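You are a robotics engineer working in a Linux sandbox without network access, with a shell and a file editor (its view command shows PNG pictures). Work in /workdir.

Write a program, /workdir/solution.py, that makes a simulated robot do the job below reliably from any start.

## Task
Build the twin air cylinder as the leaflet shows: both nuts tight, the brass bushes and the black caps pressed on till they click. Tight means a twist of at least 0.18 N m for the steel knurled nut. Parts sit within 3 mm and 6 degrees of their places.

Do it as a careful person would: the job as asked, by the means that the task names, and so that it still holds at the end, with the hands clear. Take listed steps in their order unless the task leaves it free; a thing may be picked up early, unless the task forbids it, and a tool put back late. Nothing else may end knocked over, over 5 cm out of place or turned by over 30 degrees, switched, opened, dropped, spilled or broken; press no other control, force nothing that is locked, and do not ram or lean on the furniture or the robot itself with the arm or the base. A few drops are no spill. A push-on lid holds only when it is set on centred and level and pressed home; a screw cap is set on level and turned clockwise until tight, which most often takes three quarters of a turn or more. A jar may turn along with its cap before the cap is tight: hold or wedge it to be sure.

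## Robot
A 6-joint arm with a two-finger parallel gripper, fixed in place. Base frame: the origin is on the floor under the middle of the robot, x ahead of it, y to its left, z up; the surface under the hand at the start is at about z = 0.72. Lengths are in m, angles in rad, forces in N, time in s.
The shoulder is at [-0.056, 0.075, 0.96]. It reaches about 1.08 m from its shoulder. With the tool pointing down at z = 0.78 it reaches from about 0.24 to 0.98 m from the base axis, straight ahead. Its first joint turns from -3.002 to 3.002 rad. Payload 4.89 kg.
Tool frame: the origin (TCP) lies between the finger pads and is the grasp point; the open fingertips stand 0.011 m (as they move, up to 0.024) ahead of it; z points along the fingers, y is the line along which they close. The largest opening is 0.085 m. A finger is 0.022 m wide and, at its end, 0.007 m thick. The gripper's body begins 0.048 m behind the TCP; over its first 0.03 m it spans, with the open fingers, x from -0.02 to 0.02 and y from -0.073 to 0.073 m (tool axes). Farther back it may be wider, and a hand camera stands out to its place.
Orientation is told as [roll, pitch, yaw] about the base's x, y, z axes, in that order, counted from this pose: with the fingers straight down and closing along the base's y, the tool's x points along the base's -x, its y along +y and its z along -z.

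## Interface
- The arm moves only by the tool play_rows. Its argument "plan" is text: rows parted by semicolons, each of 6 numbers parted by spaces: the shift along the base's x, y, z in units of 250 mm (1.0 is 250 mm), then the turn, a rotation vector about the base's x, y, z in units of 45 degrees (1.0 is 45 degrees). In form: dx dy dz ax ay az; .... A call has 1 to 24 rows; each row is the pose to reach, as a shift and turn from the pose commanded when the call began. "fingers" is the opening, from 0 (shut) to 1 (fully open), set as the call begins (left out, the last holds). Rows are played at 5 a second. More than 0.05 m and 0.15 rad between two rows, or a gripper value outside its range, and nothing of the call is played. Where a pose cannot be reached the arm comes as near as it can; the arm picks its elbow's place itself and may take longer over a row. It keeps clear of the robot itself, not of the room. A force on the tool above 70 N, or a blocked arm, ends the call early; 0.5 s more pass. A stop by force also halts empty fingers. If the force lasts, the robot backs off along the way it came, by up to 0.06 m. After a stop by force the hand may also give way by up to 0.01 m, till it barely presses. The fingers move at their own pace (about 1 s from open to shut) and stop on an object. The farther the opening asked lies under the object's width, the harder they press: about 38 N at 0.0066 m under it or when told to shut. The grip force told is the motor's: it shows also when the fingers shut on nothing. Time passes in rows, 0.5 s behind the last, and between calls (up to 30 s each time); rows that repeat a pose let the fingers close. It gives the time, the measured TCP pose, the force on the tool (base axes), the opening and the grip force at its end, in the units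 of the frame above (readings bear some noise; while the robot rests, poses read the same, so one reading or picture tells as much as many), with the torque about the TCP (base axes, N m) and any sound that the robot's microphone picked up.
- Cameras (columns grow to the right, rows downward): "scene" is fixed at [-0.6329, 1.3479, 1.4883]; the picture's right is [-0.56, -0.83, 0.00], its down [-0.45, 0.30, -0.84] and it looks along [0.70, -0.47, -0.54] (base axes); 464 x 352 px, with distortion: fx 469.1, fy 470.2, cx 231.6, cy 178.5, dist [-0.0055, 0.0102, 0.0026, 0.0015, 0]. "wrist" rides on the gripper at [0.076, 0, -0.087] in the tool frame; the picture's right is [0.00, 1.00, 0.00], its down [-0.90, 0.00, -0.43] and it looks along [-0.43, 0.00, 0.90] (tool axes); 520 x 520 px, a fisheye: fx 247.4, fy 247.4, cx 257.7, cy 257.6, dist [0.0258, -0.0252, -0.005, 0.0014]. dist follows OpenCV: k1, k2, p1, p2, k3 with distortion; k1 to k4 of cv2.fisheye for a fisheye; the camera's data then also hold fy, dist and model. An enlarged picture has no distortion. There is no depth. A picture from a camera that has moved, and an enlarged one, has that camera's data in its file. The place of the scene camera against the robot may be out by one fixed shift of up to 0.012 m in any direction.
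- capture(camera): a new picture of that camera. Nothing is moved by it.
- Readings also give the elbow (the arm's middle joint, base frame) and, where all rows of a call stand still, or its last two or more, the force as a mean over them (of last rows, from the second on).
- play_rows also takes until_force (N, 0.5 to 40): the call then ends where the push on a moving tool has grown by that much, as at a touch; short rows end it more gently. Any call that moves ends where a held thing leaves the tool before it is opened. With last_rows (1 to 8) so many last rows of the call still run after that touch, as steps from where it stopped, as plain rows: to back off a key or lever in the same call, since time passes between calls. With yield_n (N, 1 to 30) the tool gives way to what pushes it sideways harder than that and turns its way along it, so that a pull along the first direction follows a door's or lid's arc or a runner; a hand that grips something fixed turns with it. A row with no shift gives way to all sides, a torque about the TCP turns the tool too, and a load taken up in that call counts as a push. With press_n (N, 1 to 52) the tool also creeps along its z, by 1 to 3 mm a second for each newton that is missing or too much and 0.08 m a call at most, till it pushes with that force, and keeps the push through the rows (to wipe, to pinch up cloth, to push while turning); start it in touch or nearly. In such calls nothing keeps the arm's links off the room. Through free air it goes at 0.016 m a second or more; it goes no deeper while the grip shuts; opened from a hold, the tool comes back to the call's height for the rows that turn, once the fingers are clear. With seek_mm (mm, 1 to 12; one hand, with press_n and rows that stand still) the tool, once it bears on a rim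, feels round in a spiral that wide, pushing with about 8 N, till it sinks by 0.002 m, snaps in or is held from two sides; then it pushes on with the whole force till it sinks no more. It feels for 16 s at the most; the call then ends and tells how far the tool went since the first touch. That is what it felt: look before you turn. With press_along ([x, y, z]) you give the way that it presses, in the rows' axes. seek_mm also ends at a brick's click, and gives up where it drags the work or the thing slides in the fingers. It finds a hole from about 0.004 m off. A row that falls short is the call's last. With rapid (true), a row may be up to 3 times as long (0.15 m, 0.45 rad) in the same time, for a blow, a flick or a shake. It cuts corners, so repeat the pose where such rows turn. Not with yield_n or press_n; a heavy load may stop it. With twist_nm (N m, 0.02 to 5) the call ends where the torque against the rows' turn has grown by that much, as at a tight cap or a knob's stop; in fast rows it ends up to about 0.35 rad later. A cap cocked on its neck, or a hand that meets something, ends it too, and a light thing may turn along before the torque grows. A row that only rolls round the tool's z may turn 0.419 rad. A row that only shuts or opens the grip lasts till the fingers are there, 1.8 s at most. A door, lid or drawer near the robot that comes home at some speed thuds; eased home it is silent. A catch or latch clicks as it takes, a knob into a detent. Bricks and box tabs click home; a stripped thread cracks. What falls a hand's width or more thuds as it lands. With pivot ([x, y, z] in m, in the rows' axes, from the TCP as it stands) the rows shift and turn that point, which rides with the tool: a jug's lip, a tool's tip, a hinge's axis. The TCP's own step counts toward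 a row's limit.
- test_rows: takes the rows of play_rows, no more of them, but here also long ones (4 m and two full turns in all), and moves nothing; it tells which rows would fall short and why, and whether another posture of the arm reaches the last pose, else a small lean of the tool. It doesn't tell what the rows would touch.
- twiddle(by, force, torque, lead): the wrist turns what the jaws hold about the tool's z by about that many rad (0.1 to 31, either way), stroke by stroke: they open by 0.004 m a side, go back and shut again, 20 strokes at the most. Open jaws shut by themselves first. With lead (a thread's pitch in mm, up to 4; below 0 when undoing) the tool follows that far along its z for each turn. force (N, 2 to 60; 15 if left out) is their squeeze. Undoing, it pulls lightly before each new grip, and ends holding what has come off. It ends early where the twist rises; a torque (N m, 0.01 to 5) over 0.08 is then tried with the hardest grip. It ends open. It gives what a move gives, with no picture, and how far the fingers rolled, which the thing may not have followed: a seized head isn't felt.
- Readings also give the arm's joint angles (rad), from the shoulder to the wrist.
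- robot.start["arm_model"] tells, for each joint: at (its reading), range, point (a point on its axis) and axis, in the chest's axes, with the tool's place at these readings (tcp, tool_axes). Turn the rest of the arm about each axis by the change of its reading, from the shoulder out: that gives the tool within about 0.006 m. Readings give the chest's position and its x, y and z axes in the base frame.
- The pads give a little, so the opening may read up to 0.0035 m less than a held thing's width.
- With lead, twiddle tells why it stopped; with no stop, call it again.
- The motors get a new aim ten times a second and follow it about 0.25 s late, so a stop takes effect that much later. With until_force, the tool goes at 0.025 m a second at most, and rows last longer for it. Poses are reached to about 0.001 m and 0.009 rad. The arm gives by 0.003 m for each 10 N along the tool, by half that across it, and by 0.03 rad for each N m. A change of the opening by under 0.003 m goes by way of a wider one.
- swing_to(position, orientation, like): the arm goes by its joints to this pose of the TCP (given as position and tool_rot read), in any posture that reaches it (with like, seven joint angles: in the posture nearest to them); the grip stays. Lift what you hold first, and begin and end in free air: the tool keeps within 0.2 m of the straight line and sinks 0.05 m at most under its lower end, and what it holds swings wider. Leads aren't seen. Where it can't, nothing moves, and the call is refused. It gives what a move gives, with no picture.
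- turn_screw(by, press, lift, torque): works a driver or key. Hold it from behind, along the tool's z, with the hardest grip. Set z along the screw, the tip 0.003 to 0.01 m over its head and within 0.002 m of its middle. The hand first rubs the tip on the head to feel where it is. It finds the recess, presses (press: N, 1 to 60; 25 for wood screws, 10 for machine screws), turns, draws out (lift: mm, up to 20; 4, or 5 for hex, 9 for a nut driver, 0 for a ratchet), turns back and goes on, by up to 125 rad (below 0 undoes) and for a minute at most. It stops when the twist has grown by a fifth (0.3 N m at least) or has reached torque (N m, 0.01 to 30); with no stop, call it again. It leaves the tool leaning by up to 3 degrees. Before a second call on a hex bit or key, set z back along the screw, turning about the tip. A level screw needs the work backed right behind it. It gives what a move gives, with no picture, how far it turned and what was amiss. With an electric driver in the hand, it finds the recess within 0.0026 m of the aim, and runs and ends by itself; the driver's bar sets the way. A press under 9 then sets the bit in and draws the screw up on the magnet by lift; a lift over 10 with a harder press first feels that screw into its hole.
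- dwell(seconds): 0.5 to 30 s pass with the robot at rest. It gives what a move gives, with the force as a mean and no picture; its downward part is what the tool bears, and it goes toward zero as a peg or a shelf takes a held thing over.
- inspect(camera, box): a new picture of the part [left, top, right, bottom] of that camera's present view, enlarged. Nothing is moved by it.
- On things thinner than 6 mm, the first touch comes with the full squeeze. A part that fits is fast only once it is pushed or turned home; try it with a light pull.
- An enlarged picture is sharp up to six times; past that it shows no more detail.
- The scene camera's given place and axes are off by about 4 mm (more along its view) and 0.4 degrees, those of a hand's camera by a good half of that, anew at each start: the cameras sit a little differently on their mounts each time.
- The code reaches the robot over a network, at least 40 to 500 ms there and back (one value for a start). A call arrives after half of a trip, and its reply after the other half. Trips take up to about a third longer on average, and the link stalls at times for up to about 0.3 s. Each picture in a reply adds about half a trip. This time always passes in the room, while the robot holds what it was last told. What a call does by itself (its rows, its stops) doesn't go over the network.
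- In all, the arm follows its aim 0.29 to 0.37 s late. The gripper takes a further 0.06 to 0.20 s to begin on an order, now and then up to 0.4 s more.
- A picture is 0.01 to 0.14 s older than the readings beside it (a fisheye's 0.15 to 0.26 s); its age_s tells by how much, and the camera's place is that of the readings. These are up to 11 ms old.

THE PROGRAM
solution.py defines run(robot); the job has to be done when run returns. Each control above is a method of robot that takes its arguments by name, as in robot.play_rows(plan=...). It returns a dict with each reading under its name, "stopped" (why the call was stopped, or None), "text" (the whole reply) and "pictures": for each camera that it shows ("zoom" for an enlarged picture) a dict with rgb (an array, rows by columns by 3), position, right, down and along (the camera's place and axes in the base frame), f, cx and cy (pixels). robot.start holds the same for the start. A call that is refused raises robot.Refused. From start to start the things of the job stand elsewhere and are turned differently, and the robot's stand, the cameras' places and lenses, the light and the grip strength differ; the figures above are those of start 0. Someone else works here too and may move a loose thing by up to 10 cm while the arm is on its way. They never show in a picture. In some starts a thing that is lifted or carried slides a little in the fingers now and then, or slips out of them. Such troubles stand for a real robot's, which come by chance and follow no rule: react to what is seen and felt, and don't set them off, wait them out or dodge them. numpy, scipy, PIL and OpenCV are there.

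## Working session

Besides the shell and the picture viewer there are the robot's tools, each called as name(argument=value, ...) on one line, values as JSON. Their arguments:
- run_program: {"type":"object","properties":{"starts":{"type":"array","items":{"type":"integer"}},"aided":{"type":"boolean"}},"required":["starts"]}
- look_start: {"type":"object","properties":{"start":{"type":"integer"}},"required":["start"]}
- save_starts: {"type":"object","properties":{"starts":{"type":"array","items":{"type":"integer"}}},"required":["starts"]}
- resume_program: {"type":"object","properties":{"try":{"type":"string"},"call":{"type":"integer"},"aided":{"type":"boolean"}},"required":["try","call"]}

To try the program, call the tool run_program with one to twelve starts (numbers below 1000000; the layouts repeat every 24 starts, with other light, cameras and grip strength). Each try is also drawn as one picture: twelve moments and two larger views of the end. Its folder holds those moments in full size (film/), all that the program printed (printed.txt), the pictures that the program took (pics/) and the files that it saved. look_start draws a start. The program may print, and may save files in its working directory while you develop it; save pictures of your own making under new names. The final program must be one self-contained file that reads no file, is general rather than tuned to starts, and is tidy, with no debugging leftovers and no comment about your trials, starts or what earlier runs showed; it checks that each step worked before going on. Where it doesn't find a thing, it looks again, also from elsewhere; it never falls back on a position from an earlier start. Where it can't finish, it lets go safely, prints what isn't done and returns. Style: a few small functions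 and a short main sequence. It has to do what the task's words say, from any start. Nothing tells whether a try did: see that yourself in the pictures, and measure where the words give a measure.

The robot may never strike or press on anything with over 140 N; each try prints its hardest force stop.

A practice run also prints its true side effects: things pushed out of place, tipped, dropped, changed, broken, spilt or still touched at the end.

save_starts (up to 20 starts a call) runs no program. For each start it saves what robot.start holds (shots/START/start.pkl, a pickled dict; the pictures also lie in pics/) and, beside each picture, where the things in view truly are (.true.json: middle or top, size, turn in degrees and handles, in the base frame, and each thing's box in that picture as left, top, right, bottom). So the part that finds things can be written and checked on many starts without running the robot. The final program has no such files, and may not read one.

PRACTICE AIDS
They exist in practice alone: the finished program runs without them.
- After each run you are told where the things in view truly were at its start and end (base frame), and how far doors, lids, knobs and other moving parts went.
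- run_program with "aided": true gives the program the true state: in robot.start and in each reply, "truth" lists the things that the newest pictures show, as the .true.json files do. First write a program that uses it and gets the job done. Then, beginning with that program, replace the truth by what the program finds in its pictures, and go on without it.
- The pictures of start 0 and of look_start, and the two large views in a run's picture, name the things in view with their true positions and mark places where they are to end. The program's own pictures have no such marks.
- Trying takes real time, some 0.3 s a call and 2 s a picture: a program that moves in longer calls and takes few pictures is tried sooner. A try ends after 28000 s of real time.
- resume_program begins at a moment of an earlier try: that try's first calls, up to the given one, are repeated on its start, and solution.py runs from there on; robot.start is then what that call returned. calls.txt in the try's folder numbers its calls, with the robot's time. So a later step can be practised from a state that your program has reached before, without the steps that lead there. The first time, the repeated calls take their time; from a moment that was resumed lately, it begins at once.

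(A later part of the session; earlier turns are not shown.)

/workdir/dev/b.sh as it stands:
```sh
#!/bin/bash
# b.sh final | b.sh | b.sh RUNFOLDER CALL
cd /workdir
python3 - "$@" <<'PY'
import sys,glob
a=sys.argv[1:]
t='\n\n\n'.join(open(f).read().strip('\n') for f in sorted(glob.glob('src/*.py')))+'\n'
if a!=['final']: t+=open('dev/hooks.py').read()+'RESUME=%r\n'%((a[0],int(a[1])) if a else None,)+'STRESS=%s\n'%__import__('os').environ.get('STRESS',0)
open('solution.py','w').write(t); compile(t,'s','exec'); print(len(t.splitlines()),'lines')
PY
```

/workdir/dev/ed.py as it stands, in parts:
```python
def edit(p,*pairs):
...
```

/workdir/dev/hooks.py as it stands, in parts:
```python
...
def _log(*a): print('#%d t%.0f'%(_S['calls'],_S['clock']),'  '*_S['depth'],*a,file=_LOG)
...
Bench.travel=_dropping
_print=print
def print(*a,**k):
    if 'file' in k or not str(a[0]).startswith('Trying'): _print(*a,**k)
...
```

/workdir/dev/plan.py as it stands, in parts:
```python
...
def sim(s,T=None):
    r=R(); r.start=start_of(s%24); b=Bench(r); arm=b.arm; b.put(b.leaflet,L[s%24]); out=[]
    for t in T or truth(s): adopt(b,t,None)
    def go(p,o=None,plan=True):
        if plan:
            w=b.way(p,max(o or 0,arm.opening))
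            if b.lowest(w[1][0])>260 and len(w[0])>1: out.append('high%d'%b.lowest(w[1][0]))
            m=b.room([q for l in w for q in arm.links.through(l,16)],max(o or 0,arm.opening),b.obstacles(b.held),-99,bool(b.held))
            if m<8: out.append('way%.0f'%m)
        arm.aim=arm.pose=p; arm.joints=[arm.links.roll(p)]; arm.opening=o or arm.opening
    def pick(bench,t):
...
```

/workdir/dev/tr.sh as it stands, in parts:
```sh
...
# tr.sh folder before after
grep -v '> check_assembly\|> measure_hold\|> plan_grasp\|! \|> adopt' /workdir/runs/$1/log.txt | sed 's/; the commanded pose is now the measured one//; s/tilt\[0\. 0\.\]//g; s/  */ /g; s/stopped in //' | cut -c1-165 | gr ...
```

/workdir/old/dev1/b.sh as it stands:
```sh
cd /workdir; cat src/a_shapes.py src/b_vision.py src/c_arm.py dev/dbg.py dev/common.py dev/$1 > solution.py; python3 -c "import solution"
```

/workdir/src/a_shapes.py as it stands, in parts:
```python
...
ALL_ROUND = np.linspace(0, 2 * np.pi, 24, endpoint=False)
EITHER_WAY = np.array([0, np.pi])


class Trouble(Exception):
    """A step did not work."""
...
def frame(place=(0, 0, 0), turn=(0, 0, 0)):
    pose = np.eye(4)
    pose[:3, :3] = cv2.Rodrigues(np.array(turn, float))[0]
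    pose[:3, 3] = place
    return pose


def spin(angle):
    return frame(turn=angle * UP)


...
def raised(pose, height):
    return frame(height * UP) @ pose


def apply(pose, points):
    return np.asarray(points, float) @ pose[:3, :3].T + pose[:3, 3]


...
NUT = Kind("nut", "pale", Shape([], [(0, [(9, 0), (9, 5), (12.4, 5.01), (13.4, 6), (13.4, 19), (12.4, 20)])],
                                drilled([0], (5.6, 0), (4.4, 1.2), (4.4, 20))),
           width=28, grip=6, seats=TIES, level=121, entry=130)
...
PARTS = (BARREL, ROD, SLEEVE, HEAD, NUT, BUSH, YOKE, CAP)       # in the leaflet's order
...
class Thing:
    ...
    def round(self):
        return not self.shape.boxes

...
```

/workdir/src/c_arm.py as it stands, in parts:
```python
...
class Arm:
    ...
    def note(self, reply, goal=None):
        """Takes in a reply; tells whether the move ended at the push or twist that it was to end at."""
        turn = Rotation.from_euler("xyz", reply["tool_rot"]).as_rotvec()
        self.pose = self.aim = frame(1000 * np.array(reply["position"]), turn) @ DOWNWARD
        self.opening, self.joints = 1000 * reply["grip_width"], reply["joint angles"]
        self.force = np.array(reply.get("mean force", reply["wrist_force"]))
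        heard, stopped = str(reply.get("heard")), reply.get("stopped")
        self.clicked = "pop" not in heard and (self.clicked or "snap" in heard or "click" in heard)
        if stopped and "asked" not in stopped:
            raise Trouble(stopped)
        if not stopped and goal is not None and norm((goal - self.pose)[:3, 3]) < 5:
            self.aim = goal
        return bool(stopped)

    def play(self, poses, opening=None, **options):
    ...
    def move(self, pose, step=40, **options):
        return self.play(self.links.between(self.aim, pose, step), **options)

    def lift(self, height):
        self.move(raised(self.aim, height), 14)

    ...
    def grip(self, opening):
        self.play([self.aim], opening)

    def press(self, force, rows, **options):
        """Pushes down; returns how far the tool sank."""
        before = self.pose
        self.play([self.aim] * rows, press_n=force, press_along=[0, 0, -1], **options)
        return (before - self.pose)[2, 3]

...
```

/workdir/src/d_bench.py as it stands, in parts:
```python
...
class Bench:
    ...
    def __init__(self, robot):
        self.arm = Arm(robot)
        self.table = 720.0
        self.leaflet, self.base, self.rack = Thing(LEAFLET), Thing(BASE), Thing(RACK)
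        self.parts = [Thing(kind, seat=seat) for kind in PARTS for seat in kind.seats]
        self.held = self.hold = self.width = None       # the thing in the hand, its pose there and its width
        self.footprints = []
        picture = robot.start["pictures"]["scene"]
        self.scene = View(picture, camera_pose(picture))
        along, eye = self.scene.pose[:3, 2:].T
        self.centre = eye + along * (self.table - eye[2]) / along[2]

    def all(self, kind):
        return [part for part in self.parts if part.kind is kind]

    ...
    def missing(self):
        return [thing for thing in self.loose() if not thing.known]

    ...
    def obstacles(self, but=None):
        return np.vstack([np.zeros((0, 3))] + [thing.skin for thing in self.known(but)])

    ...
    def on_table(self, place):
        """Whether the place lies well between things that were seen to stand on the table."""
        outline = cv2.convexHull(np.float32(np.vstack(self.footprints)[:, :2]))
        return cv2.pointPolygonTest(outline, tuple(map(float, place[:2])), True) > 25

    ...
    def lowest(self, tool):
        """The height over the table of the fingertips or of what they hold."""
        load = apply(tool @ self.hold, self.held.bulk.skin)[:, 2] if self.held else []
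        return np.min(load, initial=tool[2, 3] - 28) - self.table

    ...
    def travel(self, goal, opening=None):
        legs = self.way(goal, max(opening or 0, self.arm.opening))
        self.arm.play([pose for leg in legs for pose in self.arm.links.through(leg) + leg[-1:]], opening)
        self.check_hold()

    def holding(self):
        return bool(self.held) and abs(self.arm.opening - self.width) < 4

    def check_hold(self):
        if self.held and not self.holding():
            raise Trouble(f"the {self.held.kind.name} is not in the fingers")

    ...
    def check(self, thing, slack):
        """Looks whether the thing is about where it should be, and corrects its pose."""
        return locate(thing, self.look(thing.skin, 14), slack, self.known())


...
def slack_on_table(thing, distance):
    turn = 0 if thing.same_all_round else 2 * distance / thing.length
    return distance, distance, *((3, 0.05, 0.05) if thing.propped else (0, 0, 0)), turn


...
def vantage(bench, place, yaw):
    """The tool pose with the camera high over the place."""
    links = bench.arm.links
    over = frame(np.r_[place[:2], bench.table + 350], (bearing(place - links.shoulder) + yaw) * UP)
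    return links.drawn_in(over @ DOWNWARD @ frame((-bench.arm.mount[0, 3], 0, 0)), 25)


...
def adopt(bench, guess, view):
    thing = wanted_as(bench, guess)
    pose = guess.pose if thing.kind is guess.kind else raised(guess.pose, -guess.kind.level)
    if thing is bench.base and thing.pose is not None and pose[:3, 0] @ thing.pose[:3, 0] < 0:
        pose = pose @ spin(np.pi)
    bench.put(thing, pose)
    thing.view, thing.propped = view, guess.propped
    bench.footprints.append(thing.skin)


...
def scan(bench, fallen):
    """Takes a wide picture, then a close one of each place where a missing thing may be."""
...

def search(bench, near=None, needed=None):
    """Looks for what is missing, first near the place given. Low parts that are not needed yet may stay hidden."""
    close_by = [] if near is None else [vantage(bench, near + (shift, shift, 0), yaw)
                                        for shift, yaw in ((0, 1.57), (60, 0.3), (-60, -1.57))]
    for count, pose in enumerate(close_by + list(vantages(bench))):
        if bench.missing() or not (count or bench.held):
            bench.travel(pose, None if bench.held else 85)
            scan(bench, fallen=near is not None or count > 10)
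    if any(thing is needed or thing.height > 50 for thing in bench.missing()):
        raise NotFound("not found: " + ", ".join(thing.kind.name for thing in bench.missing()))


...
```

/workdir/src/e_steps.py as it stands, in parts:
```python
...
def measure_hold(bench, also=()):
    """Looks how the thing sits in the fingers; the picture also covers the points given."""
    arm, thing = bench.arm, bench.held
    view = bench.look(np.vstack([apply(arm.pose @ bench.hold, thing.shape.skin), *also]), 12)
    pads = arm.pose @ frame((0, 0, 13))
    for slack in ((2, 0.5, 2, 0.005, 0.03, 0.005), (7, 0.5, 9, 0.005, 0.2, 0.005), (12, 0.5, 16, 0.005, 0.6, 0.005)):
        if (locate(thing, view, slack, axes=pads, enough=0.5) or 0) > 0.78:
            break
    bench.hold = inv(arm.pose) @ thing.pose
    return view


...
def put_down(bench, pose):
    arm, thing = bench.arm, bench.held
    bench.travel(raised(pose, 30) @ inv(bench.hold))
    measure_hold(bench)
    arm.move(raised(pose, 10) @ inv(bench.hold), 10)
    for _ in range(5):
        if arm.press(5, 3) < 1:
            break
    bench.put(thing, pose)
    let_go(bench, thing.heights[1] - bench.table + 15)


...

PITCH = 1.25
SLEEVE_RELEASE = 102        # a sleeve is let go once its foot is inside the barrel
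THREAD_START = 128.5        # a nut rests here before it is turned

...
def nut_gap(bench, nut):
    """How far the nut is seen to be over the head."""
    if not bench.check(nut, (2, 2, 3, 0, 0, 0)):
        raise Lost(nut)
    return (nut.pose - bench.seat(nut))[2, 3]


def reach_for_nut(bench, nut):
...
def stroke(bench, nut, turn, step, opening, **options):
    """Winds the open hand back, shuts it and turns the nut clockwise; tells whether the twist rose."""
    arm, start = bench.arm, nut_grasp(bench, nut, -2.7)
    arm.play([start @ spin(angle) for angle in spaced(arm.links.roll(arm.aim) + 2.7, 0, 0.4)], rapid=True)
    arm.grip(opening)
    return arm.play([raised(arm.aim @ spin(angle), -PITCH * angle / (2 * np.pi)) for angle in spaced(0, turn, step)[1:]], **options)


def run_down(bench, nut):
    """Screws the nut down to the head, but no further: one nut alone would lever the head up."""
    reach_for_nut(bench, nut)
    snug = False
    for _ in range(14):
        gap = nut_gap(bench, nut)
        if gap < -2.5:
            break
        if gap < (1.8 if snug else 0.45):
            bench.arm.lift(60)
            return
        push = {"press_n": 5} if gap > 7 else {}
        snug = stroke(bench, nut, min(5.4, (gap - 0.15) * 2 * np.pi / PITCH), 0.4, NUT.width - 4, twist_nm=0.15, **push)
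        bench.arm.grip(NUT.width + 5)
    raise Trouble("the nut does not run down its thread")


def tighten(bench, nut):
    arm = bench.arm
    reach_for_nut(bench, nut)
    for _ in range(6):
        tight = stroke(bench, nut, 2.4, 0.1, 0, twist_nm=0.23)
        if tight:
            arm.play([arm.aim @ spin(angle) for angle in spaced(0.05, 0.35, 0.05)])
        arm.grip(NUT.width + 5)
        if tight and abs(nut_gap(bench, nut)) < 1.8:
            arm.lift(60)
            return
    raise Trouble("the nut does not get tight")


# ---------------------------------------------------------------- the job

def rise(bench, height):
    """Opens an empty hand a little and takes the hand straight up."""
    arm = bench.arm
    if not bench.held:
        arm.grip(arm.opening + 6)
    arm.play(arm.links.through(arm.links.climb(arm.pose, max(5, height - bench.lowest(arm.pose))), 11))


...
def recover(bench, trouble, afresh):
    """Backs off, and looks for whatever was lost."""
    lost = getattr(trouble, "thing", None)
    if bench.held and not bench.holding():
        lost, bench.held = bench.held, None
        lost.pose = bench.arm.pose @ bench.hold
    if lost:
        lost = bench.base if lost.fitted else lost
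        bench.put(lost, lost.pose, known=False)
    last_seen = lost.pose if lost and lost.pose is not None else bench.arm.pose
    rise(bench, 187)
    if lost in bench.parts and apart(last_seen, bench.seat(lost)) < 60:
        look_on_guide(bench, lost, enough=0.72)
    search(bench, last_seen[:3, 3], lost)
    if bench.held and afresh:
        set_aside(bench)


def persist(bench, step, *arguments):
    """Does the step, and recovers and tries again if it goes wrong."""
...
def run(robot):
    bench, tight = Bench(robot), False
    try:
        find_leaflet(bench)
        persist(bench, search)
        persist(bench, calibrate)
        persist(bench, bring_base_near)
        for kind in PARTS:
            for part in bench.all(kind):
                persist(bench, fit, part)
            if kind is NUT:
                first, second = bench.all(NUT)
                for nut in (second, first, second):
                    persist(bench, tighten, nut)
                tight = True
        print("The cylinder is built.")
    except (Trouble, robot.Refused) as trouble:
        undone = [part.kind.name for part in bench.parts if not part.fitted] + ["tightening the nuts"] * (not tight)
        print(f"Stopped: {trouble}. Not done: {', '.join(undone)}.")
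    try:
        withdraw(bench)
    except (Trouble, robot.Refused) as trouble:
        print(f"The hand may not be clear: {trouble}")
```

```bash
cd /workdir && cat dev/ed.py && python3 - <<'E'
exec(open('/workdir/dev/ed.py').read())
edit('src/c_arm.py',
('''        self.force = np.array(reply.get("mean force", reply["wrist_force"]))
''','''        self.force, self.twist = np.array(reply.get("mean force", reply["wrist_force"])), reply["torque"][2]
'''),
('''if stopped and "asked" not in stopped:''','''if stopped and not any(word in stopped for word in ("asked", "sank", "snap")):'''))
edit('src/d_bench.py',
('''        self.footprints = []
''',''),
('''        self.centre = eye + along * (self.table - eye[2]) / along[2]
''','''        self.centre = eye + along * (self.table - eye[2]) / along[2]
        self.footprints = [self.centre]
'''),
('''    def check_hold(self):
''','''    def hangs_askew(self):
        """Whether the fingers, in free air, still have the thing, though not as they took it."""
        self.arm.play([self.arm.aim])
        clear = norm(self.obstacles(self.held) - apply(self.arm.pose, PADS), axis=1).min() > 20
        return clear and self.arm.opening > 5 and self.lowest(self.arm.pose) > 15

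    def check_hold(self):
'''),
('''    bench.footprints.append(thing.skin)
''',''),
('''def search(bench, near=None, needed=None):''','''def confirm(bench, thing):
    """Looks from elsewhere at a part that seems to lie off the known table: it may be something on the floor."""
    if thing.kind in PARTS and not bench.on_table(thing.middle):
        bench.travel(vantage(bench, thing.middle, 2.4))
        thing.known = bench.check(thing, slack_on_table(thing, 8)) != 0


def search(bench, near=None, needed=None):'''),
('''        if bench.missing() or not (count or bench.held):
            bench.travel(pose, None if bench.held else 85)
            scan(bench, fallen=near is not None or count > 10)
''','''        sought, fallen = bench.missing(), near is not None or count > 10
        if sought or not (count or bench.held):
            bench.travel(pose, None if bench.held else 85)
            scan(bench, fallen)
            for thing in (thing for thing in sought if thing.known):
                if fallen:
                    confirm(bench, thing)
                else:
                    bench.footprints.append(thing.skin)
'''))
edit('src/a_shapes.py',('''EITHER_WAY = np.array([0, np.pi])
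''','''EITHER_WAY = np.array([0, np.pi])
PADS = (0, 0, 13)           # where the fingers have a thing, in the tool frame
'''))
s=open('src/e_steps.py').read()
a=s.index('def run_down(bench, nut):'); b=s.index('# ---------------------------------------------------------------- the job')
s=s[:a]+'''def run_down(bench, nut):
    """Screws the nut down till it is just short of the head: one nut alone would lever the head up."""
    reach_for_nut(bench, nut)
    snug = False
    for _ in range(14):
        gap = nut_gap(bench, nut)
        if gap < (2.8 if snug else 1.2):
            bench.arm.lift(60)
            return
        push = {"press_n": 5} if gap > 7 else {}
        snug = stroke(bench, nut, min(5.4, (gap - 0.8) * 2 * np.pi / PITCH), 0.4, NUT.width - 4, twist_nm=0.15, **push)
        bench.arm.grip(NUT.width + 5)
    raise Trouble("the nut does not run down its thread")


def firm_up(arm):
    """Turns on in small steps till the twist is well over what is asked; returns the most that was felt."""
    felt = 0
    for _ in range(16):
        if felt < 1.8 * TIGHT:
            arm.play([arm.aim @ spin(0.05)])
            felt = max(felt, arm.twist)
    return felt


def tighten(bench, nut):
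    """Gives the nut one short stroke; tells whether it is then tight."""
    arm = bench.arm
    reach_for_nut(bench, nut)
    tight = stroke(bench, nut, 2.4, 0.1, 0, twist_nm=0.2) and firm_up(arm) > 1.4 * TIGHT
    arm.grip(NUT.width + 5)
    if abs(nut_gap(bench, nut)) > 3:
        raise Trouble("the nut does not bear on the head where it should")
    arm.lift(60)
    return tight


def tighten_evenly(bench):
    """Goes from nut to nut, so that the head stays level, till three strokes in a row have ended tight."""
    in_a_row = 0
    for nut in bench.all(NUT)[::-1] * 10:
        in_a_row = in_a_row + 1 if persist(bench, tighten, nut) else 0
        if in_a_row == 3:
            return True
    return False


'''+s[b:]
open('src/e_steps.py','w').write(s)
edit('src/e_steps.py',
('''PITCH = 1.25
''','''PITCH = 1.25
TIGHT = 0.18                # N m
'''),
('frame((0, 0, 13))','frame(PADS)'),
('''    bench.travel(raised(pose, 30) @ inv(bench.hold))
    measure_hold(bench)
    arm.move(raised(pose, 10) @ inv(bench.hold), 10)
    for _ in range(5):
        if arm.press(5, 3) < 1:
''','''    bench.travel(raised(pose, 30) @ inv(bench.hold))
    measure_hold(bench)
    arm.move(raised(pose, 20) @ inv(bench.hold), 10)
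    for rows in (7, 3, 3, 3, 3, 3):
        if arm.press(5, rows) < 1:
'''),
('''    if bench.held and not bench.holding():
        lost, bench.held = bench.held, None
        lost.pose = bench.arm.pose @ bench.hold
''','''    if bench.held and not bench.holding():
        if bench.hangs_askew():
            bench.width, afresh = bench.arm.opening, True
        else:
            lost, bench.held = bench.held, None
            lost.pose = bench.arm.pose @ bench.hold
'''),
('''                first, second = bench.all(NUT)
                for nut in (second, first, second):
                    persist(bench, tighten, nut)
                tight = True
        print("The cylinder is built.")
    except (Trouble, robot.Refused) as trouble:
        undone = [part.kind.name for part in bench.parts if not part.fitted] + ["tightening the nuts"] * (not tight)
        print(f"Stopped: {trouble}. Not done: {', '.join(undone)}.")
''','''                tight = tighten_evenly(bench)
    except (Trouble, robot.Refused) as trouble:
        print(f"Stopped: {trouble}.")
    undone = [part.kind.name for part in bench.parts if not part.fitted] + ["tightening the nuts"] * (not tight)
    print(f"Not done: {', '.join(undone)}." if undone else "The cylinder is built.")
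'''))
# dev probe: after the whole job, measure the twist that each nut withstands
h=open('dev/hooks.py').read()
if '_probe' not in h:
    h=h.replace("_print=print\n",'''def _probe(b):
    for nut in b.all(NUT):
        reach_for_nut(b,nut); b.arm.grip(0); T=[]
        for _ in range(24): b.arm.play([b.arm.aim@spin(-0.008)]); T.append('%.2f'%b.arm.twist)
        _print('undo probe',' '.join(T)); b.arm.grip(NUT.width+5); b.arm.lift(60); break
_evenly=tighten_evenly
def tighten_evenly(b):
    r=_evenly(b)
    if PROBE: _probe(b); raise Trouble('probe done')
    return r
_print=print
''')
    open('dev/hooks.py','w').write(h)
    b=open('dev/b.sh').read().replace("+'STRESS=%s","+'PROBE=%s\\n'%__import__('os').environ.get('PROBE',0)+'STRESS=%s"); open('dev/b.sh','w').write(b)
E
sed -i 's/for t in T or truth(s): adopt(b,t,None)/for t in T or truth(s): adopt(b,t,None); b.footprints.append(t.skin)/' dev/plan.py; grep -n adopt dev/fall.py
grep "== STEP" runs/020_start8/log.txt | head -16; PROBE=1 dev/b.sh 020_start8 $(grep "== STEP fit nut" runs/020_start8/log.txt | head -1 | sed 's/#\([0-9]*\).*/\1/'); tail -3 solution.py
```

```text
def edit(p,*pairs):
    p='/workdir/'+p; t=open(p).read()
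    for pr in pairs:
        if len(pr)==2:
            assert t.count(pr[0])==1,(p,pr[0],t.count(pr[0])); t=t.replace(*pr)
        else:
            a=t.index(pr[0]); b=t.index(pr[1],a) if pr[1] else len(t); t=t[:a]+pr[2]+t[b:]
    open(p,'w').write(t)
#0 t0  == STEP search cpu5
#29 t67  == STEP calibrate cpu46
#39 t93  == STEP bring_base_near cpu53
#39 t93  == STEP fit barrel cpu53
#58 t128  == STEP fit barrel cpu57
#79 t163  == STEP fit piston rod cpu62
#99 t202  == STEP fit piston rod cpu72
#119 t247  == STEP fit sleeve cpu83
#140 t291  == STEP fit sleeve cpu88
#160 t330  == STEP fit head cpu93
#181 t372  == STEP fit nut cpu102
#244 t503  == STEP fit nut cpu107
#437 t789  == STEP tighten nut cpu117
#496 t873  == STEP tighten nut cpu119
#509 t891  == STEP tighten nut cpu119
#522 t911  == STEP fit bush cpu119
1683 lines
RESUME=('020_start8', 181)
PROBE=1
STRESS=0
```

```bash
cd /workdir && sed -i "s/spin(-0.008)/spin(0.006)/; s/_print('undo probe',' '.join(T)); b.arm.grip(NUT.width+5); b.arm.lift(60); break/_print('probe',' '.join(T)); b.arm.grip(NUT.width+5); b.arm.lift(60)/" dev/hooks.py && PROBE=1 dev/b.sh 020_start8 181
```

```text
1683 lines
```

resume_program(try="020_start8", call=181)

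```text
start 8: the program ran to its end; ended at 809 s after 259 calls; force stops 0; side effects: none; picture: runs/021_start8/film.png
truly, at the start (base frame, m): cylinder base middle [0.503, 0.55, 0.785], turned -34.0 degrees; blue cylinder head middle [0.566, 0.257, 0.73], turned -47.0 degrees; red yoke middle [0.868, 0.047, 0.726], turned 22.0 degrees; cylinder barrel middle [0.632, 0.695, 0.765], turned -162.0 degrees; piston rod middle [0.506, 0.697, 0.803], turned -45.0 degrees; white stop sleeve middle [0.347, 0.546, 0.735], turned -146.0 degrees; cylinder barrel middle [0.298, 0.472, 0.765], turned -18.0 degrees; piston rod middle [0.555, 0.647, 0.803], turned -45.0 degrees; white stop sleeve middle [0.529, 0.387, 0.735], turned -5.0 degrees; steel knurled nut middle [0.634, 0.579, 0.73], turned 57.0 degrees; brass guide bush middle [0.977, 0.294, 0.732], turned -110.0 degrees; black buffer cap middle [0.663, 0.407, 0.729], turned 39.0 degrees; steel knurled nut middle [0.652, 0.485, 0.73], turned 154.0 degrees; brass guide bush middle [0.865, 0.319, 0.732], turned 26.0 degrees; black buffer cap middle [0.725, 0.285, 0.729], turned -22.0 degrees
truly, at the end (base frame, m): cylinder base middle [0.503, 0.551, 0.785], turned -34.0 degrees; blue cylinder head middle [0.508, 0.559, 0.831], turned -34.0 degrees; red yoke middle [0.868, 0.047, 0.726], turned 22.0 degrees; cylinder barrel middle [0.486, 0.573, 0.781], turned -151.0 degrees; piston rod middle [0.486, 0.573, 0.814], turned -49.0 degrees; cylinder barrel middle [0.529, 0.544, 0.781], turned -22.0 degrees; piston rod middle [0.529, 0.543, 0.814], turned -49.0 degrees; steel knurled nut middle [0.571, 0.516, 0.851], turned -55.0 degrees; brass guide bush middle [0.977, 0.294, 0.732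], turned -110.0 degrees; black buffer cap middle [0.663, 0.407, 0.729], turned 39.0 degrees; steel knurled nut middle [0.445, 0.601, 0.851], turned -8.0 degrees; brass guide bush middle [0.865, 0.319, 0.732], turned 26.0 degrees; black buffer cap middle [0.725, 0.285, 0.729], turned -22.0 degrees
probe -0.09 0.05 0.12 0.06 0.16 0.15 0.14 0.13 0.19 0.14 0.26 0.08 0.19 0.23 0.23 0.22 0.32 0.16 0.26 0.31 0.19 0.25 0.27 0.16
probe 0.23 0.20 0.37 0.20 0.31 0.24 0.32 0.20 0.30 0.35 0.29 0.30 0.24 0.23 0.27 0.19 0.32 0.21 0.28 0.18 0.33 0.23 0.34 0.26
Stopped: probe done.
Not done: bush, bush, yoke, cap, cap, tightening the nuts.
troubles 0 calls 440 clock 809 cpu 14
```

```bash
cd /workdir && sed 's/; the commanded pose is now the measured one//; s/tilt\[0\. 0\.\]//g; s/  */ /g; s/stopped in //' runs/021_start8/log.txt | awk '/STEP tighten/{f=1} f' | grep -v "rapid\|swin\|until_force\|> " | sed "s/the torque.*/TW/; s/'//g; s/yaw[0-9.]*//" | cut -c1-115 | head -90
```

```text
#297 t612 == STEP tighten nut cpu11
#298 t614 . play 4 {fingers: 0.424} [443.3 600. 925.1] j2.71 F [-0.05, 0.07, -0.3] Tz -0.01 w36.4 
#299 t614 see nut_gap nut 0.80 [444.9 600.1 841.4]  d [ 0.1 -0.8 0.5] 
#300 t616 . play 3 [444. 599.5 891.9] j2.70 F [-0.7, 0.6, -0.5] Tz -0.02 w36.4 
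#302 t618 . play 3 [444.8 599.7 889.1] j2.70 F [-0.07, -0.04, 0.06] Tz -0.01 w36.4 
#305 t625 . play 1 {fingers: 0.0} [444.6 600.3 873.4] j-2.70 F [-0.61, 1.5, 0.08] Tz 0.02 w28.2 
#306 t631 . play 24 {twist_nm: 0.2} [444.8 600.6 872.9] j-0.30 F [-0.7, 0.4, -0.4] Tz 0.01 w28.2 
#307 t632 . play 1 {fingers: 0.388} [444.8 600.6 873. ] j-0.30 F [-0.22, -0.1, 0.09] Tz -0.02 w32.9 
#308 t632 see nut_gap nut 0.85 [444.7 600.5 840.9]  d [-0.2 0.4 -0.4] 
#309 t635 . play 5 [444.3 599.9 932.9] j-0.30 F [0.3, 0.7, -0.1] Tz 0.01 w32.9 
#309 t635 == STEP tighten nut cpu11
#310 t637 . play 7 {fingers: 0.424} [573.3 516.9 928.6] j-0.30 F [0.34, -0.31, -0.02] Tz 0.02 w36.0 
#311 t637 see nut_gap nut 0.85 [571.7 516.5 841.3]  d [ 0.5 -0. 0.4] 
#312 t639 . play 3 [571.2 516.4 895.7] j-0.30 F [-0.8, 0.0, 0.1] Tz -0.02 w36.0 
#314 t641 . play 3 [571.9 516.3 889.4] j-0.30 F [0.09, 0.22, 0.17] Tz -0.01 w36.0 
#317 t647 . play 1 {fingers: 0.0} [571.3 516.1 873.3] j-2.70 F [-0.03, 2.12, 0.11] Tz 0.0 w28.0 
#318 t652 . play 24 {twist_nm: 0.2} [571.5 516.2 872.8] j-0.30 F [-0.6, 3.5, -0.4] Tz 0.05 w28.0 
#319 t654 . play 1 {fingers: 0.388} [572.6 515.4 872.7] j-0.30 F [0.07, 0.77, -0.14] Tz -0.02 w32.6 
#320 t654 see nut_gap nut 0.82 [571.6 516.5 841. ]  d [-0.1 0. -0.3] 
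#321 t656 . play 5 [571.3 514.7 935. ] j-0.30 F [-0.5, -0.8, -0.2] Tz -0.01 w32.6 
#321 t656 == STEP tighten nut cpu11
#322 t658 . play 7 {fingers: 0.424} [444. 599.4 925.7] j-0.30 F [-0.7, 0.27, -0.07] Tz 0.01 w36.0 
#323 t658 see nut_gap nut 0.83 [444.8 600.3 841.1]  d [ 0. -0.2 0.2] 
#324 t660 . play 3 [444.1 599.6 894.9] j-0.30 F [-0.2, -0.1, 0.4] Tz 0.01 w36.0 
#326 t663 . play 3 [444.3 600.4 889.2] j-0.30 F [-0.01, 0.22, 0.08] Tz 0.01 w36.0 
#329 t669 . play 1 {fingers: 0.0} [444.5 600.2 872.5] j-2.70 F [-0.21, 0.43, -0.13] Tz -0.02 w27.7 
#330 t671 . play 24 {twist_nm: 0.2} [444.4 600.4 872.4] j-2.23 F [-0.7, -0.9, -0.3] Tz -0.15 w27.0 row 6: TW
#331 t672 . play 1 [444.2 600.4 872.4] j-2.20 F [3.1, 0.4, 0.5] Tz 0.2 w27.0 
#332 t674 . play 1 [444.2 600.5 872.4] j-2.15 F [1.8, -0.2, 0.5] Tz 0.23 w27.0 
#333 t676 . play 1 [444.2 600.5 872.4] j-2.10 F [-0.8, -0.5, -1.9] Tz 0.1 w27.0 
#334 t676 . play 1 [444.2 600.6 872.4] j-2.05 F [-0.7, -1.0, -3.0] Tz 0.25 w27.0 
#335 t678 . play 1 [444.2 600.6 872.5] j-2.00 F [-0.2, -1.2, -2.0] Tz 0.3 w26.6 
#336 t679 . play 1 [444.2 600.7 872.5] j-1.96 F [-0.7, -0.1, -1.9] Tz 0.32 w27.2 
#337 t680 . play 1 [444.4 600.7 872.5] j-1.90 F [-2.2, -0.6, -0.5] Tz 0.35 w27.2 
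#338 t682 . play 1 {fingers: 0.388} [444.4 600.6 872.5] j-1.89 F [-0.33, -0.31, -0.64] Tz -0.01 w33.2 
#339 t682 see nut_gap nut 0.85 [445. 600.2 841.3]  d [ 0.2 -0.1 0.2] 
#340 t684 . play 5 [444.2 599.5 934.5] j-1.90 F [0.5, 0.6, 0.6] Tz -0.03 w33.2 
#340 t684 == STEP tighten nut cpu12
#341 t687 . play 7 {fingers: 0.424} [575.7 515.8 927.8] j-1.92 F [0.58, -0.23, -0.28] Tz -0.02 w36.3 
#342 t687 see nut_gap nut 0.77 [571.4 516.3 840.8]  d [-0.2 -0.2 -0.2] 
#343 t689 . play 3 [571. 515.5 894.5] j-1.91 F [-0.5, -0.6, -0.4] Tz 0.0 w36.3 
#345 t691 . play 3 [571.1 516.7 889.3] j-1.89 F [-0.15, -0.06, 0.17] Tz 0.02 w36.3 
#348 t696 . play 1 {fingers: 0.0} [571. 516.3 873.2] j-2.70 F [-0.07, 0.51, -0.07] Tz 0.0 w27.2 
#349 t697 . play 24 {twist_nm: 0.2} [571.1 516.4 873.2] j-2.58 F [1.3, 1.0, -0.5] Tz -0.18 w27.2 row 3: TW
#350 t698 . play 1 [571.1 516.4 873.2] j-2.55 F [0.5, 0.5, 0.8] Tz 0.27 w27.2 
#351 t700 . play 1 [571.1 516.5 873.2] j-2.49 F [0.8, -1.1, -1.6] Tz 0.17 w27.2 
#352 t701 . play 1 [571.1 516.5 873.2] j-2.45 F [-0.2, -0.5, 0.4] Tz 0.24 w27.2 
#353 t702 . play 1 [571. 516.2 873.2] j-2.40 F [1.4, 2.5, -3.6] Tz 0.34 w27.2 
#354 t704 . play 1 {fingers: 0.388} [571.1 515.2 873.5] j-2.39 F [0.05, 0.35, -0.38] Tz 0.01 w33.5 
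#355 t704 see nut_gap nut 0.81 [571.4 515.8 841.3]  d [ 0. -0.5 0.5] 
#356 t707 . play 5 [568.8 515.5 934.2] j-2.39 F [1.2, 0.3, -0.2] Tz -0.02 w33.5 
#356 t707 == STEP tighten nut cpu12
#357 t709 . play 7 {fingers: 0.424} [443.4 599.8 928.7] j-2.39 F [-0.51, 0.08, -0.15] Tz 0.0 w36.2 
#358 t709 see nut_gap nut 0.79 [444.9 600. 840.8]  d [-0.1 -0.2 -0.5] 
#359 t711 . play 3 [444.1 599.5 894.9] j-2.40 F [1.0, -0.1, -0.4] Tz -0.02 w36.2 
#361 t714 . play 3 [444.9 600.5 888.7] j-2.39 F [0.13, -0.04, -0.1] Tz -0.01 w36.2 
#364 t718 . play 1 {fingers: 0.0} [445.9 600.8 873. ] j-2.70 F [-0.19, 0.56, 0.16] Tz -0.08 w28.1 
#365 t719 . play 24 {twist_nm: 0.2} [445.9 600.8 872.9] j-2.68 F [-0.4, 0.8, 0.3] Tz -0.31 w27.5 row 2: TW
#366 t720 . play 1 [445.9 600.7 872.9] j-2.65 F [-1.0, 0.1, -0.3] Tz 0.19 w27.5 
#367 t722 . play 1 [445.9 600.7 872.9] j-2.59 F [-0.1, 0.5, -0.5] Tz 0.04 w27.4 
#368 t723 . play 1 [446. 600.7 872.9] j-2.55 F [-0.3, -0.5, 0.5] Tz 0.22 w27.4 
#369 t724 . play 1 [446. 600.6 872.9] j-2.50 F [-0.2, -0.4, 0.1] Tz 0.34 w27.4 
#370 t726 . play 1 {fingers: 0.388} [446. 600.6 873. ] j-2.49 F [0.1, 0.03, 0.09] Tz 0.01 w33.2 
#371 t726 see nut_gap nut 0.83 [445.1 600.3 841.6]  d [0.2 0.3 0.8] 
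#372 t728 . play 5 [445.3 600.9 931.9] j-2.49 F [0.3, 0.5, -0.1] Tz -0.03 w33.2 
#373 t730 . play 7 {fingers: 0.424} [570.6 512.4 926.6] j-2.51 F [0.5, -0.38, -0.14] Tz 0.0 w36.5 
#374 t730 see nut_gap nut 0.80 [571.3 516.1 840.6]  d [-0.1 0.3 -0.7] 
#375 t732 . play 3 [571.9 515.4 894. ] j-2.50 F [0.1, 0.5, -0.8] Tz -0.01 w36.5 
#377 t734 . play 3 [571.1 516.6 888.9] j-2.48 F [0.19, -0.1, -0.21] Tz -0.02 w36.5 
#379 t738 . play 1 {fingers: 0.0} [571.8 516.2 873.1] j-2.49 F [0.57, 3.27, -0.24] Tz -0.03 w27.2 
#380 t739 . play 1 [571.8 516.2 873.1] j-2.48 F [2.6, 0.9, 1.1] Tz -0.09 w27.2 
#381 t740 . play 1 [571.8 516.1 873.1] j-2.48 F [2.1, 3.4, 2.0] Tz 0.05 w27.2 
#382 t741 . play 1 [571.7 516.2 873.1] j-2.47 F [0.7, 0.0, -0.6] Tz 0.12 w27.2 
#383 t742 . play 1 [571.7 516.2 873.1] j-2.47 F [0.1, -0.6, 0.6] Tz 0.06 w27.2 
#384 t743 . play 1 [571.7 516.2 873.1] j-2.47 F [0.2, -0.7, 0.8] Tz 0.16 w27.2 
#385 t744 . play 1 [571.7 516.2 873.1] j-2.46 F [0.8, -1.2, -0.5] Tz 0.15 w27.2 
#386 t745 . play 1 [571.6 516.2 873.1] j-2.46 F [3.0, -0.9, 0.1] Tz 0.14 w27.2 
#387 t746 . play 1 [571.6 516.2 873.1] j-2.45 F [0.8, 0.1, 0.2] Tz 0.13 w27.2 
#388 t747 . play 1 [571.6 516.2 873.1] j-2.44 F [0.8, 0.1, 0.6] Tz 0.19 w27.2 
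#389 t748 . play 1 [571.6 516.2 873.1] j-2.44 F [-0.8, -0.8, 3.2] Tz 0.14 w27.2 
#390 t749 . play 1 [571.5 516.2 873.1] j-2.43 F [0.7, 0.2, -0.1] Tz 0.26 w27.2 
#391 t750 . play 1 [571.5 516.2 873.1] j-2.43 F [0.9, -0.3, -0.1] Tz 0.08 w27.2 
#392 t751 . play 1 [571.5 516.2 873.1] j-2.42 F [0.1, 0.0, 2.6] Tz 0.19 w27.2 
#393 t752 . play 1 [571.5 516.2 873.1] j-2.42 F [0.9, 0.1, 2.8] Tz 0.23 w27.2 
#394 t753 . play 1 [571.5 516.2 873.1] j-2.41 F [0.6, 0.8, 1.7] Tz 0.23 w26.7 
#395 t754 . play 1 [571.5 516.2 873.1] j-2.40 F [0.7, 0.0, 1.8] Tz 0.22 w26.7 
#396 t756 . play 1 [571.5 516.1 873.1] j-2.40 F [0.8, 1.4, 2.6] Tz 0.32 w26.7 
#397 t757 . play 1 [571.5 516.1 873.1] j-2.39 F [0.6, 2.4, 2.6] Tz 0.16 w26.7 
#398 t758 . play 1 [571.6 516.1 873. ] j-2.39 F [0.8, 1.4, 2.5] Tz 0.26 w27.3 
#399 t759 . play 1 [571.5 516.1 873. ] j-2.38 F [3.3, 0.7, 2.6] Tz 0.31 w27.3 
```

```bash
cd /workdir && head -3 runs/021_start8/calls.txt | cut -c1-150; tail -2 runs/021_start8/calls.txt | cut -c1-150; cat > solution.py <<'E'
import numpy as np
def run(robot):
    T=[]
    for i in range(70):
        r=robot.play_rows(plan="0 0 0 0 0 %.5f"%(-0.05/(np.pi/4)),fingers=0)
        T.append(r['torque'][2])
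        if r.get('heard'): print(i,r['heard'])
    print(np.mean(np.reshape(T,(-1,5)),1).round(2), r['gripper_force'], r['joint angles'][-1])
    r=robot.play_rows(plan="; ".join(["0 0 0 0 0 0"]*8)); print(r['text'])
    robot.play_rows(plan="0 0 0 0 0 0",fingers=.4)
E
```

```text
1 10.4 s play_rows
2 11.4 s play_rows
3 11.7 s capture
439 807.1 s play_rows
440 809.1 s play_rows
```

resume_program(try="021_start8", call=403)

```text
start 8: the program ran to its end; ended at 844 s after 72 calls; force stops 0; side effects: none; picture: runs/022_start8/film.png
truly, at the start (base frame, m): cylinder base middle [0.503, 0.55, 0.785], turned -34.0 degrees; blue cylinder head middle [0.566, 0.257, 0.73], turned -47.0 degrees; red yoke middle [0.868, 0.047, 0.726], turned 22.0 degrees; cylinder barrel middle [0.632, 0.695, 0.765], turned -162.0 degrees; piston rod middle [0.506, 0.697, 0.803], turned -45.0 degrees; white stop sleeve middle [0.347, 0.546, 0.735], turned -146.0 degrees; cylinder barrel middle [0.298, 0.472, 0.765], turned -18.0 degrees; piston rod middle [0.555, 0.647, 0.803], turned -45.0 degrees; white stop sleeve middle [0.529, 0.387, 0.735], turned -5.0 degrees; steel knurled nut middle [0.634, 0.579, 0.73], turned 57.0 degrees; brass guide bush middle [0.977, 0.294, 0.732], turned -110.0 degrees; black buffer cap middle [0.663, 0.407, 0.729], turned 39.0 degrees; steel knurled nut middle [0.652, 0.485, 0.73], turned 154.0 degrees; brass guide bush middle [0.865, 0.319, 0.732], turned 26.0 degrees; black buffer cap middle [0.725, 0.285, 0.729], turned -22.0 degrees
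truly, at the end (base frame, m): cylinder base middle [0.503, 0.551, 0.785], turned -34.0 degrees; blue cylinder head middle [0.508, 0.559, 0.831], turned -34.0 degrees; red yoke middle [0.868, 0.047, 0.726], turned 22.0 degrees; cylinder barrel middle [0.486, 0.573, 0.781], turned -151.0 degrees; piston rod middle [0.486, 0.573, 0.814], turned -49.0 degrees; cylinder barrel middle [0.529, 0.543, 0.781], turned -22.0 degrees; piston rod middle [0.529, 0.543, 0.814], turned -49.0 degrees; white stop sleeve middle [0.486, 0.574, 0.765], turned 1.0 degrees; steel knurled nut middle [0.571, 0.516, 0.851], turned -86.0 degrees; brass guide bush middle [0.977, 0.294, 0.732], turned -110.0 degrees; black buffer cap middle [0.663, 0.407, 0.729], turned 39.0 degrees; steel knurled nut middle [0.445, 0.601, 0.851], turned -4.0 degrees; brass guide bush middle [0.865, 0.319, 0.732], turned 26.0 degrees; black buffer cap middle [0.725, 0.285, 0.729], turned -22.0 degrees; leaflet middle [0.859, 0.708, 0.853], turned -53.0 degrees
[0.4  0.45 0.28 0.34 0.34 0.23 0.39 0.16 0.43 0.23 0.37 0.27 0.34 0.3 ] 37.4 1.145
clock: 841.8
position: [0.5705, 0.5159, 0.873]
tool_rot: [-0.002, -0.002, -0.541]
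wrist_force: [-0.2, -3.3, -2.1]
mean force: [-1.18, -2.73, -1.99]
torque: [0.01, -0.07, 0.12]
grip_width: 0.0277
gripper_force: 38.3
joint angles: [0.606, 0.67, 0.0, 1.372, 2.042, 1.573, 1.147]
elbow: [0.2762, 0.1589, 1.294]
joints allow a turn about the tool's z of: [1.92, -4.189]
chest position: [-0.0001, 0.0002, 0.96]
chest axes: [[1.0, 0.0, 0.0], [0.0, 1.0, 0.0], [0.0, 0.0, 1.0]]
```

```bash
cd /workdir && python3 - <<'E'
exec(open('/workdir/dev/ed.py').read())
edit('src/e_steps.py',
('def firm_up(arm):','def tighten(bench, nut):','''def firm_up(arm):
    """Turns on in small steps till the twist, as a running mean, is well over what is asked; returns its peak."""
    twists, peak = [], 0
    while len(twists) < 20 and peak < 1.8 * TIGHT:
        arm.play([arm.aim @ spin(0.05)])
        twists.append(arm.twist)
        peak = max(peak, sum(twists[-4:]) / 4)
    return peak


'''),
('firm_up(arm) > 1.4 * TIGHT','firm_up(arm) > 1.3 * TIGHT'))
h=open('dev/hooks.py').read()
h=h.replace("_print=print\n",'''_firm=firm_up
def firm_up(arm):
    c=_S['calls']; r=_firm(arm); _log('FIRM %.2f in %d'%(r,_S['calls']-c)); return r
_print=print
''');open('dev/hooks.py','w').write(h)
E
cat dev/fall.py | head -30; dev/b.sh; tail -3 solution.py; python3 dev/plan.py 0
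```

```text
# planner dry run with fallen parts at random places
__name__='x'
exec(open('/workdir/dev/plan.py').read())
for s in map(int,sys.argv[1:]):
    rng=np.random.default_rng(s); T=truth(s); note=[]
    for t in T:
        if t.kind in PARTS and rng.random()<.5:
            for _ in range(100):
                W=ways_to_rest(t.kind,True); i=rng.integers(1,len(W)); p=frame(np.r_[t.pose[:2,3]+rng.uniform(-70,70,2),720],rng.uniform(0,7)*UP)@W[i]
                if norm(p[:2,3]-(60,0))<900 and all(t.shape.gap(apply(inv(p),u.skin)).min()>3 for u in T+[Thing(LEAFLET,L[s%24])] if u is not t): t.pose=p; note.append(t.kind.name[-6:]+str(i)); break
    t0=time.time(); o=sim(s,T); print(s,'%.0fs'%(time.time()-t0),note,'\n   ','; '.join(o).replace(' skew0.0','').replace('lean',''),flush=True)
1686 lines
RESUME=None
PROBE=0
STRESS=0
0 20s BASE moved 25; yoke r930 lean0.45d skew0.0 off0 m8; >160,780 z1; cap r904 lean0.10d skew0.0 off0 m16; >130,840 z1
```

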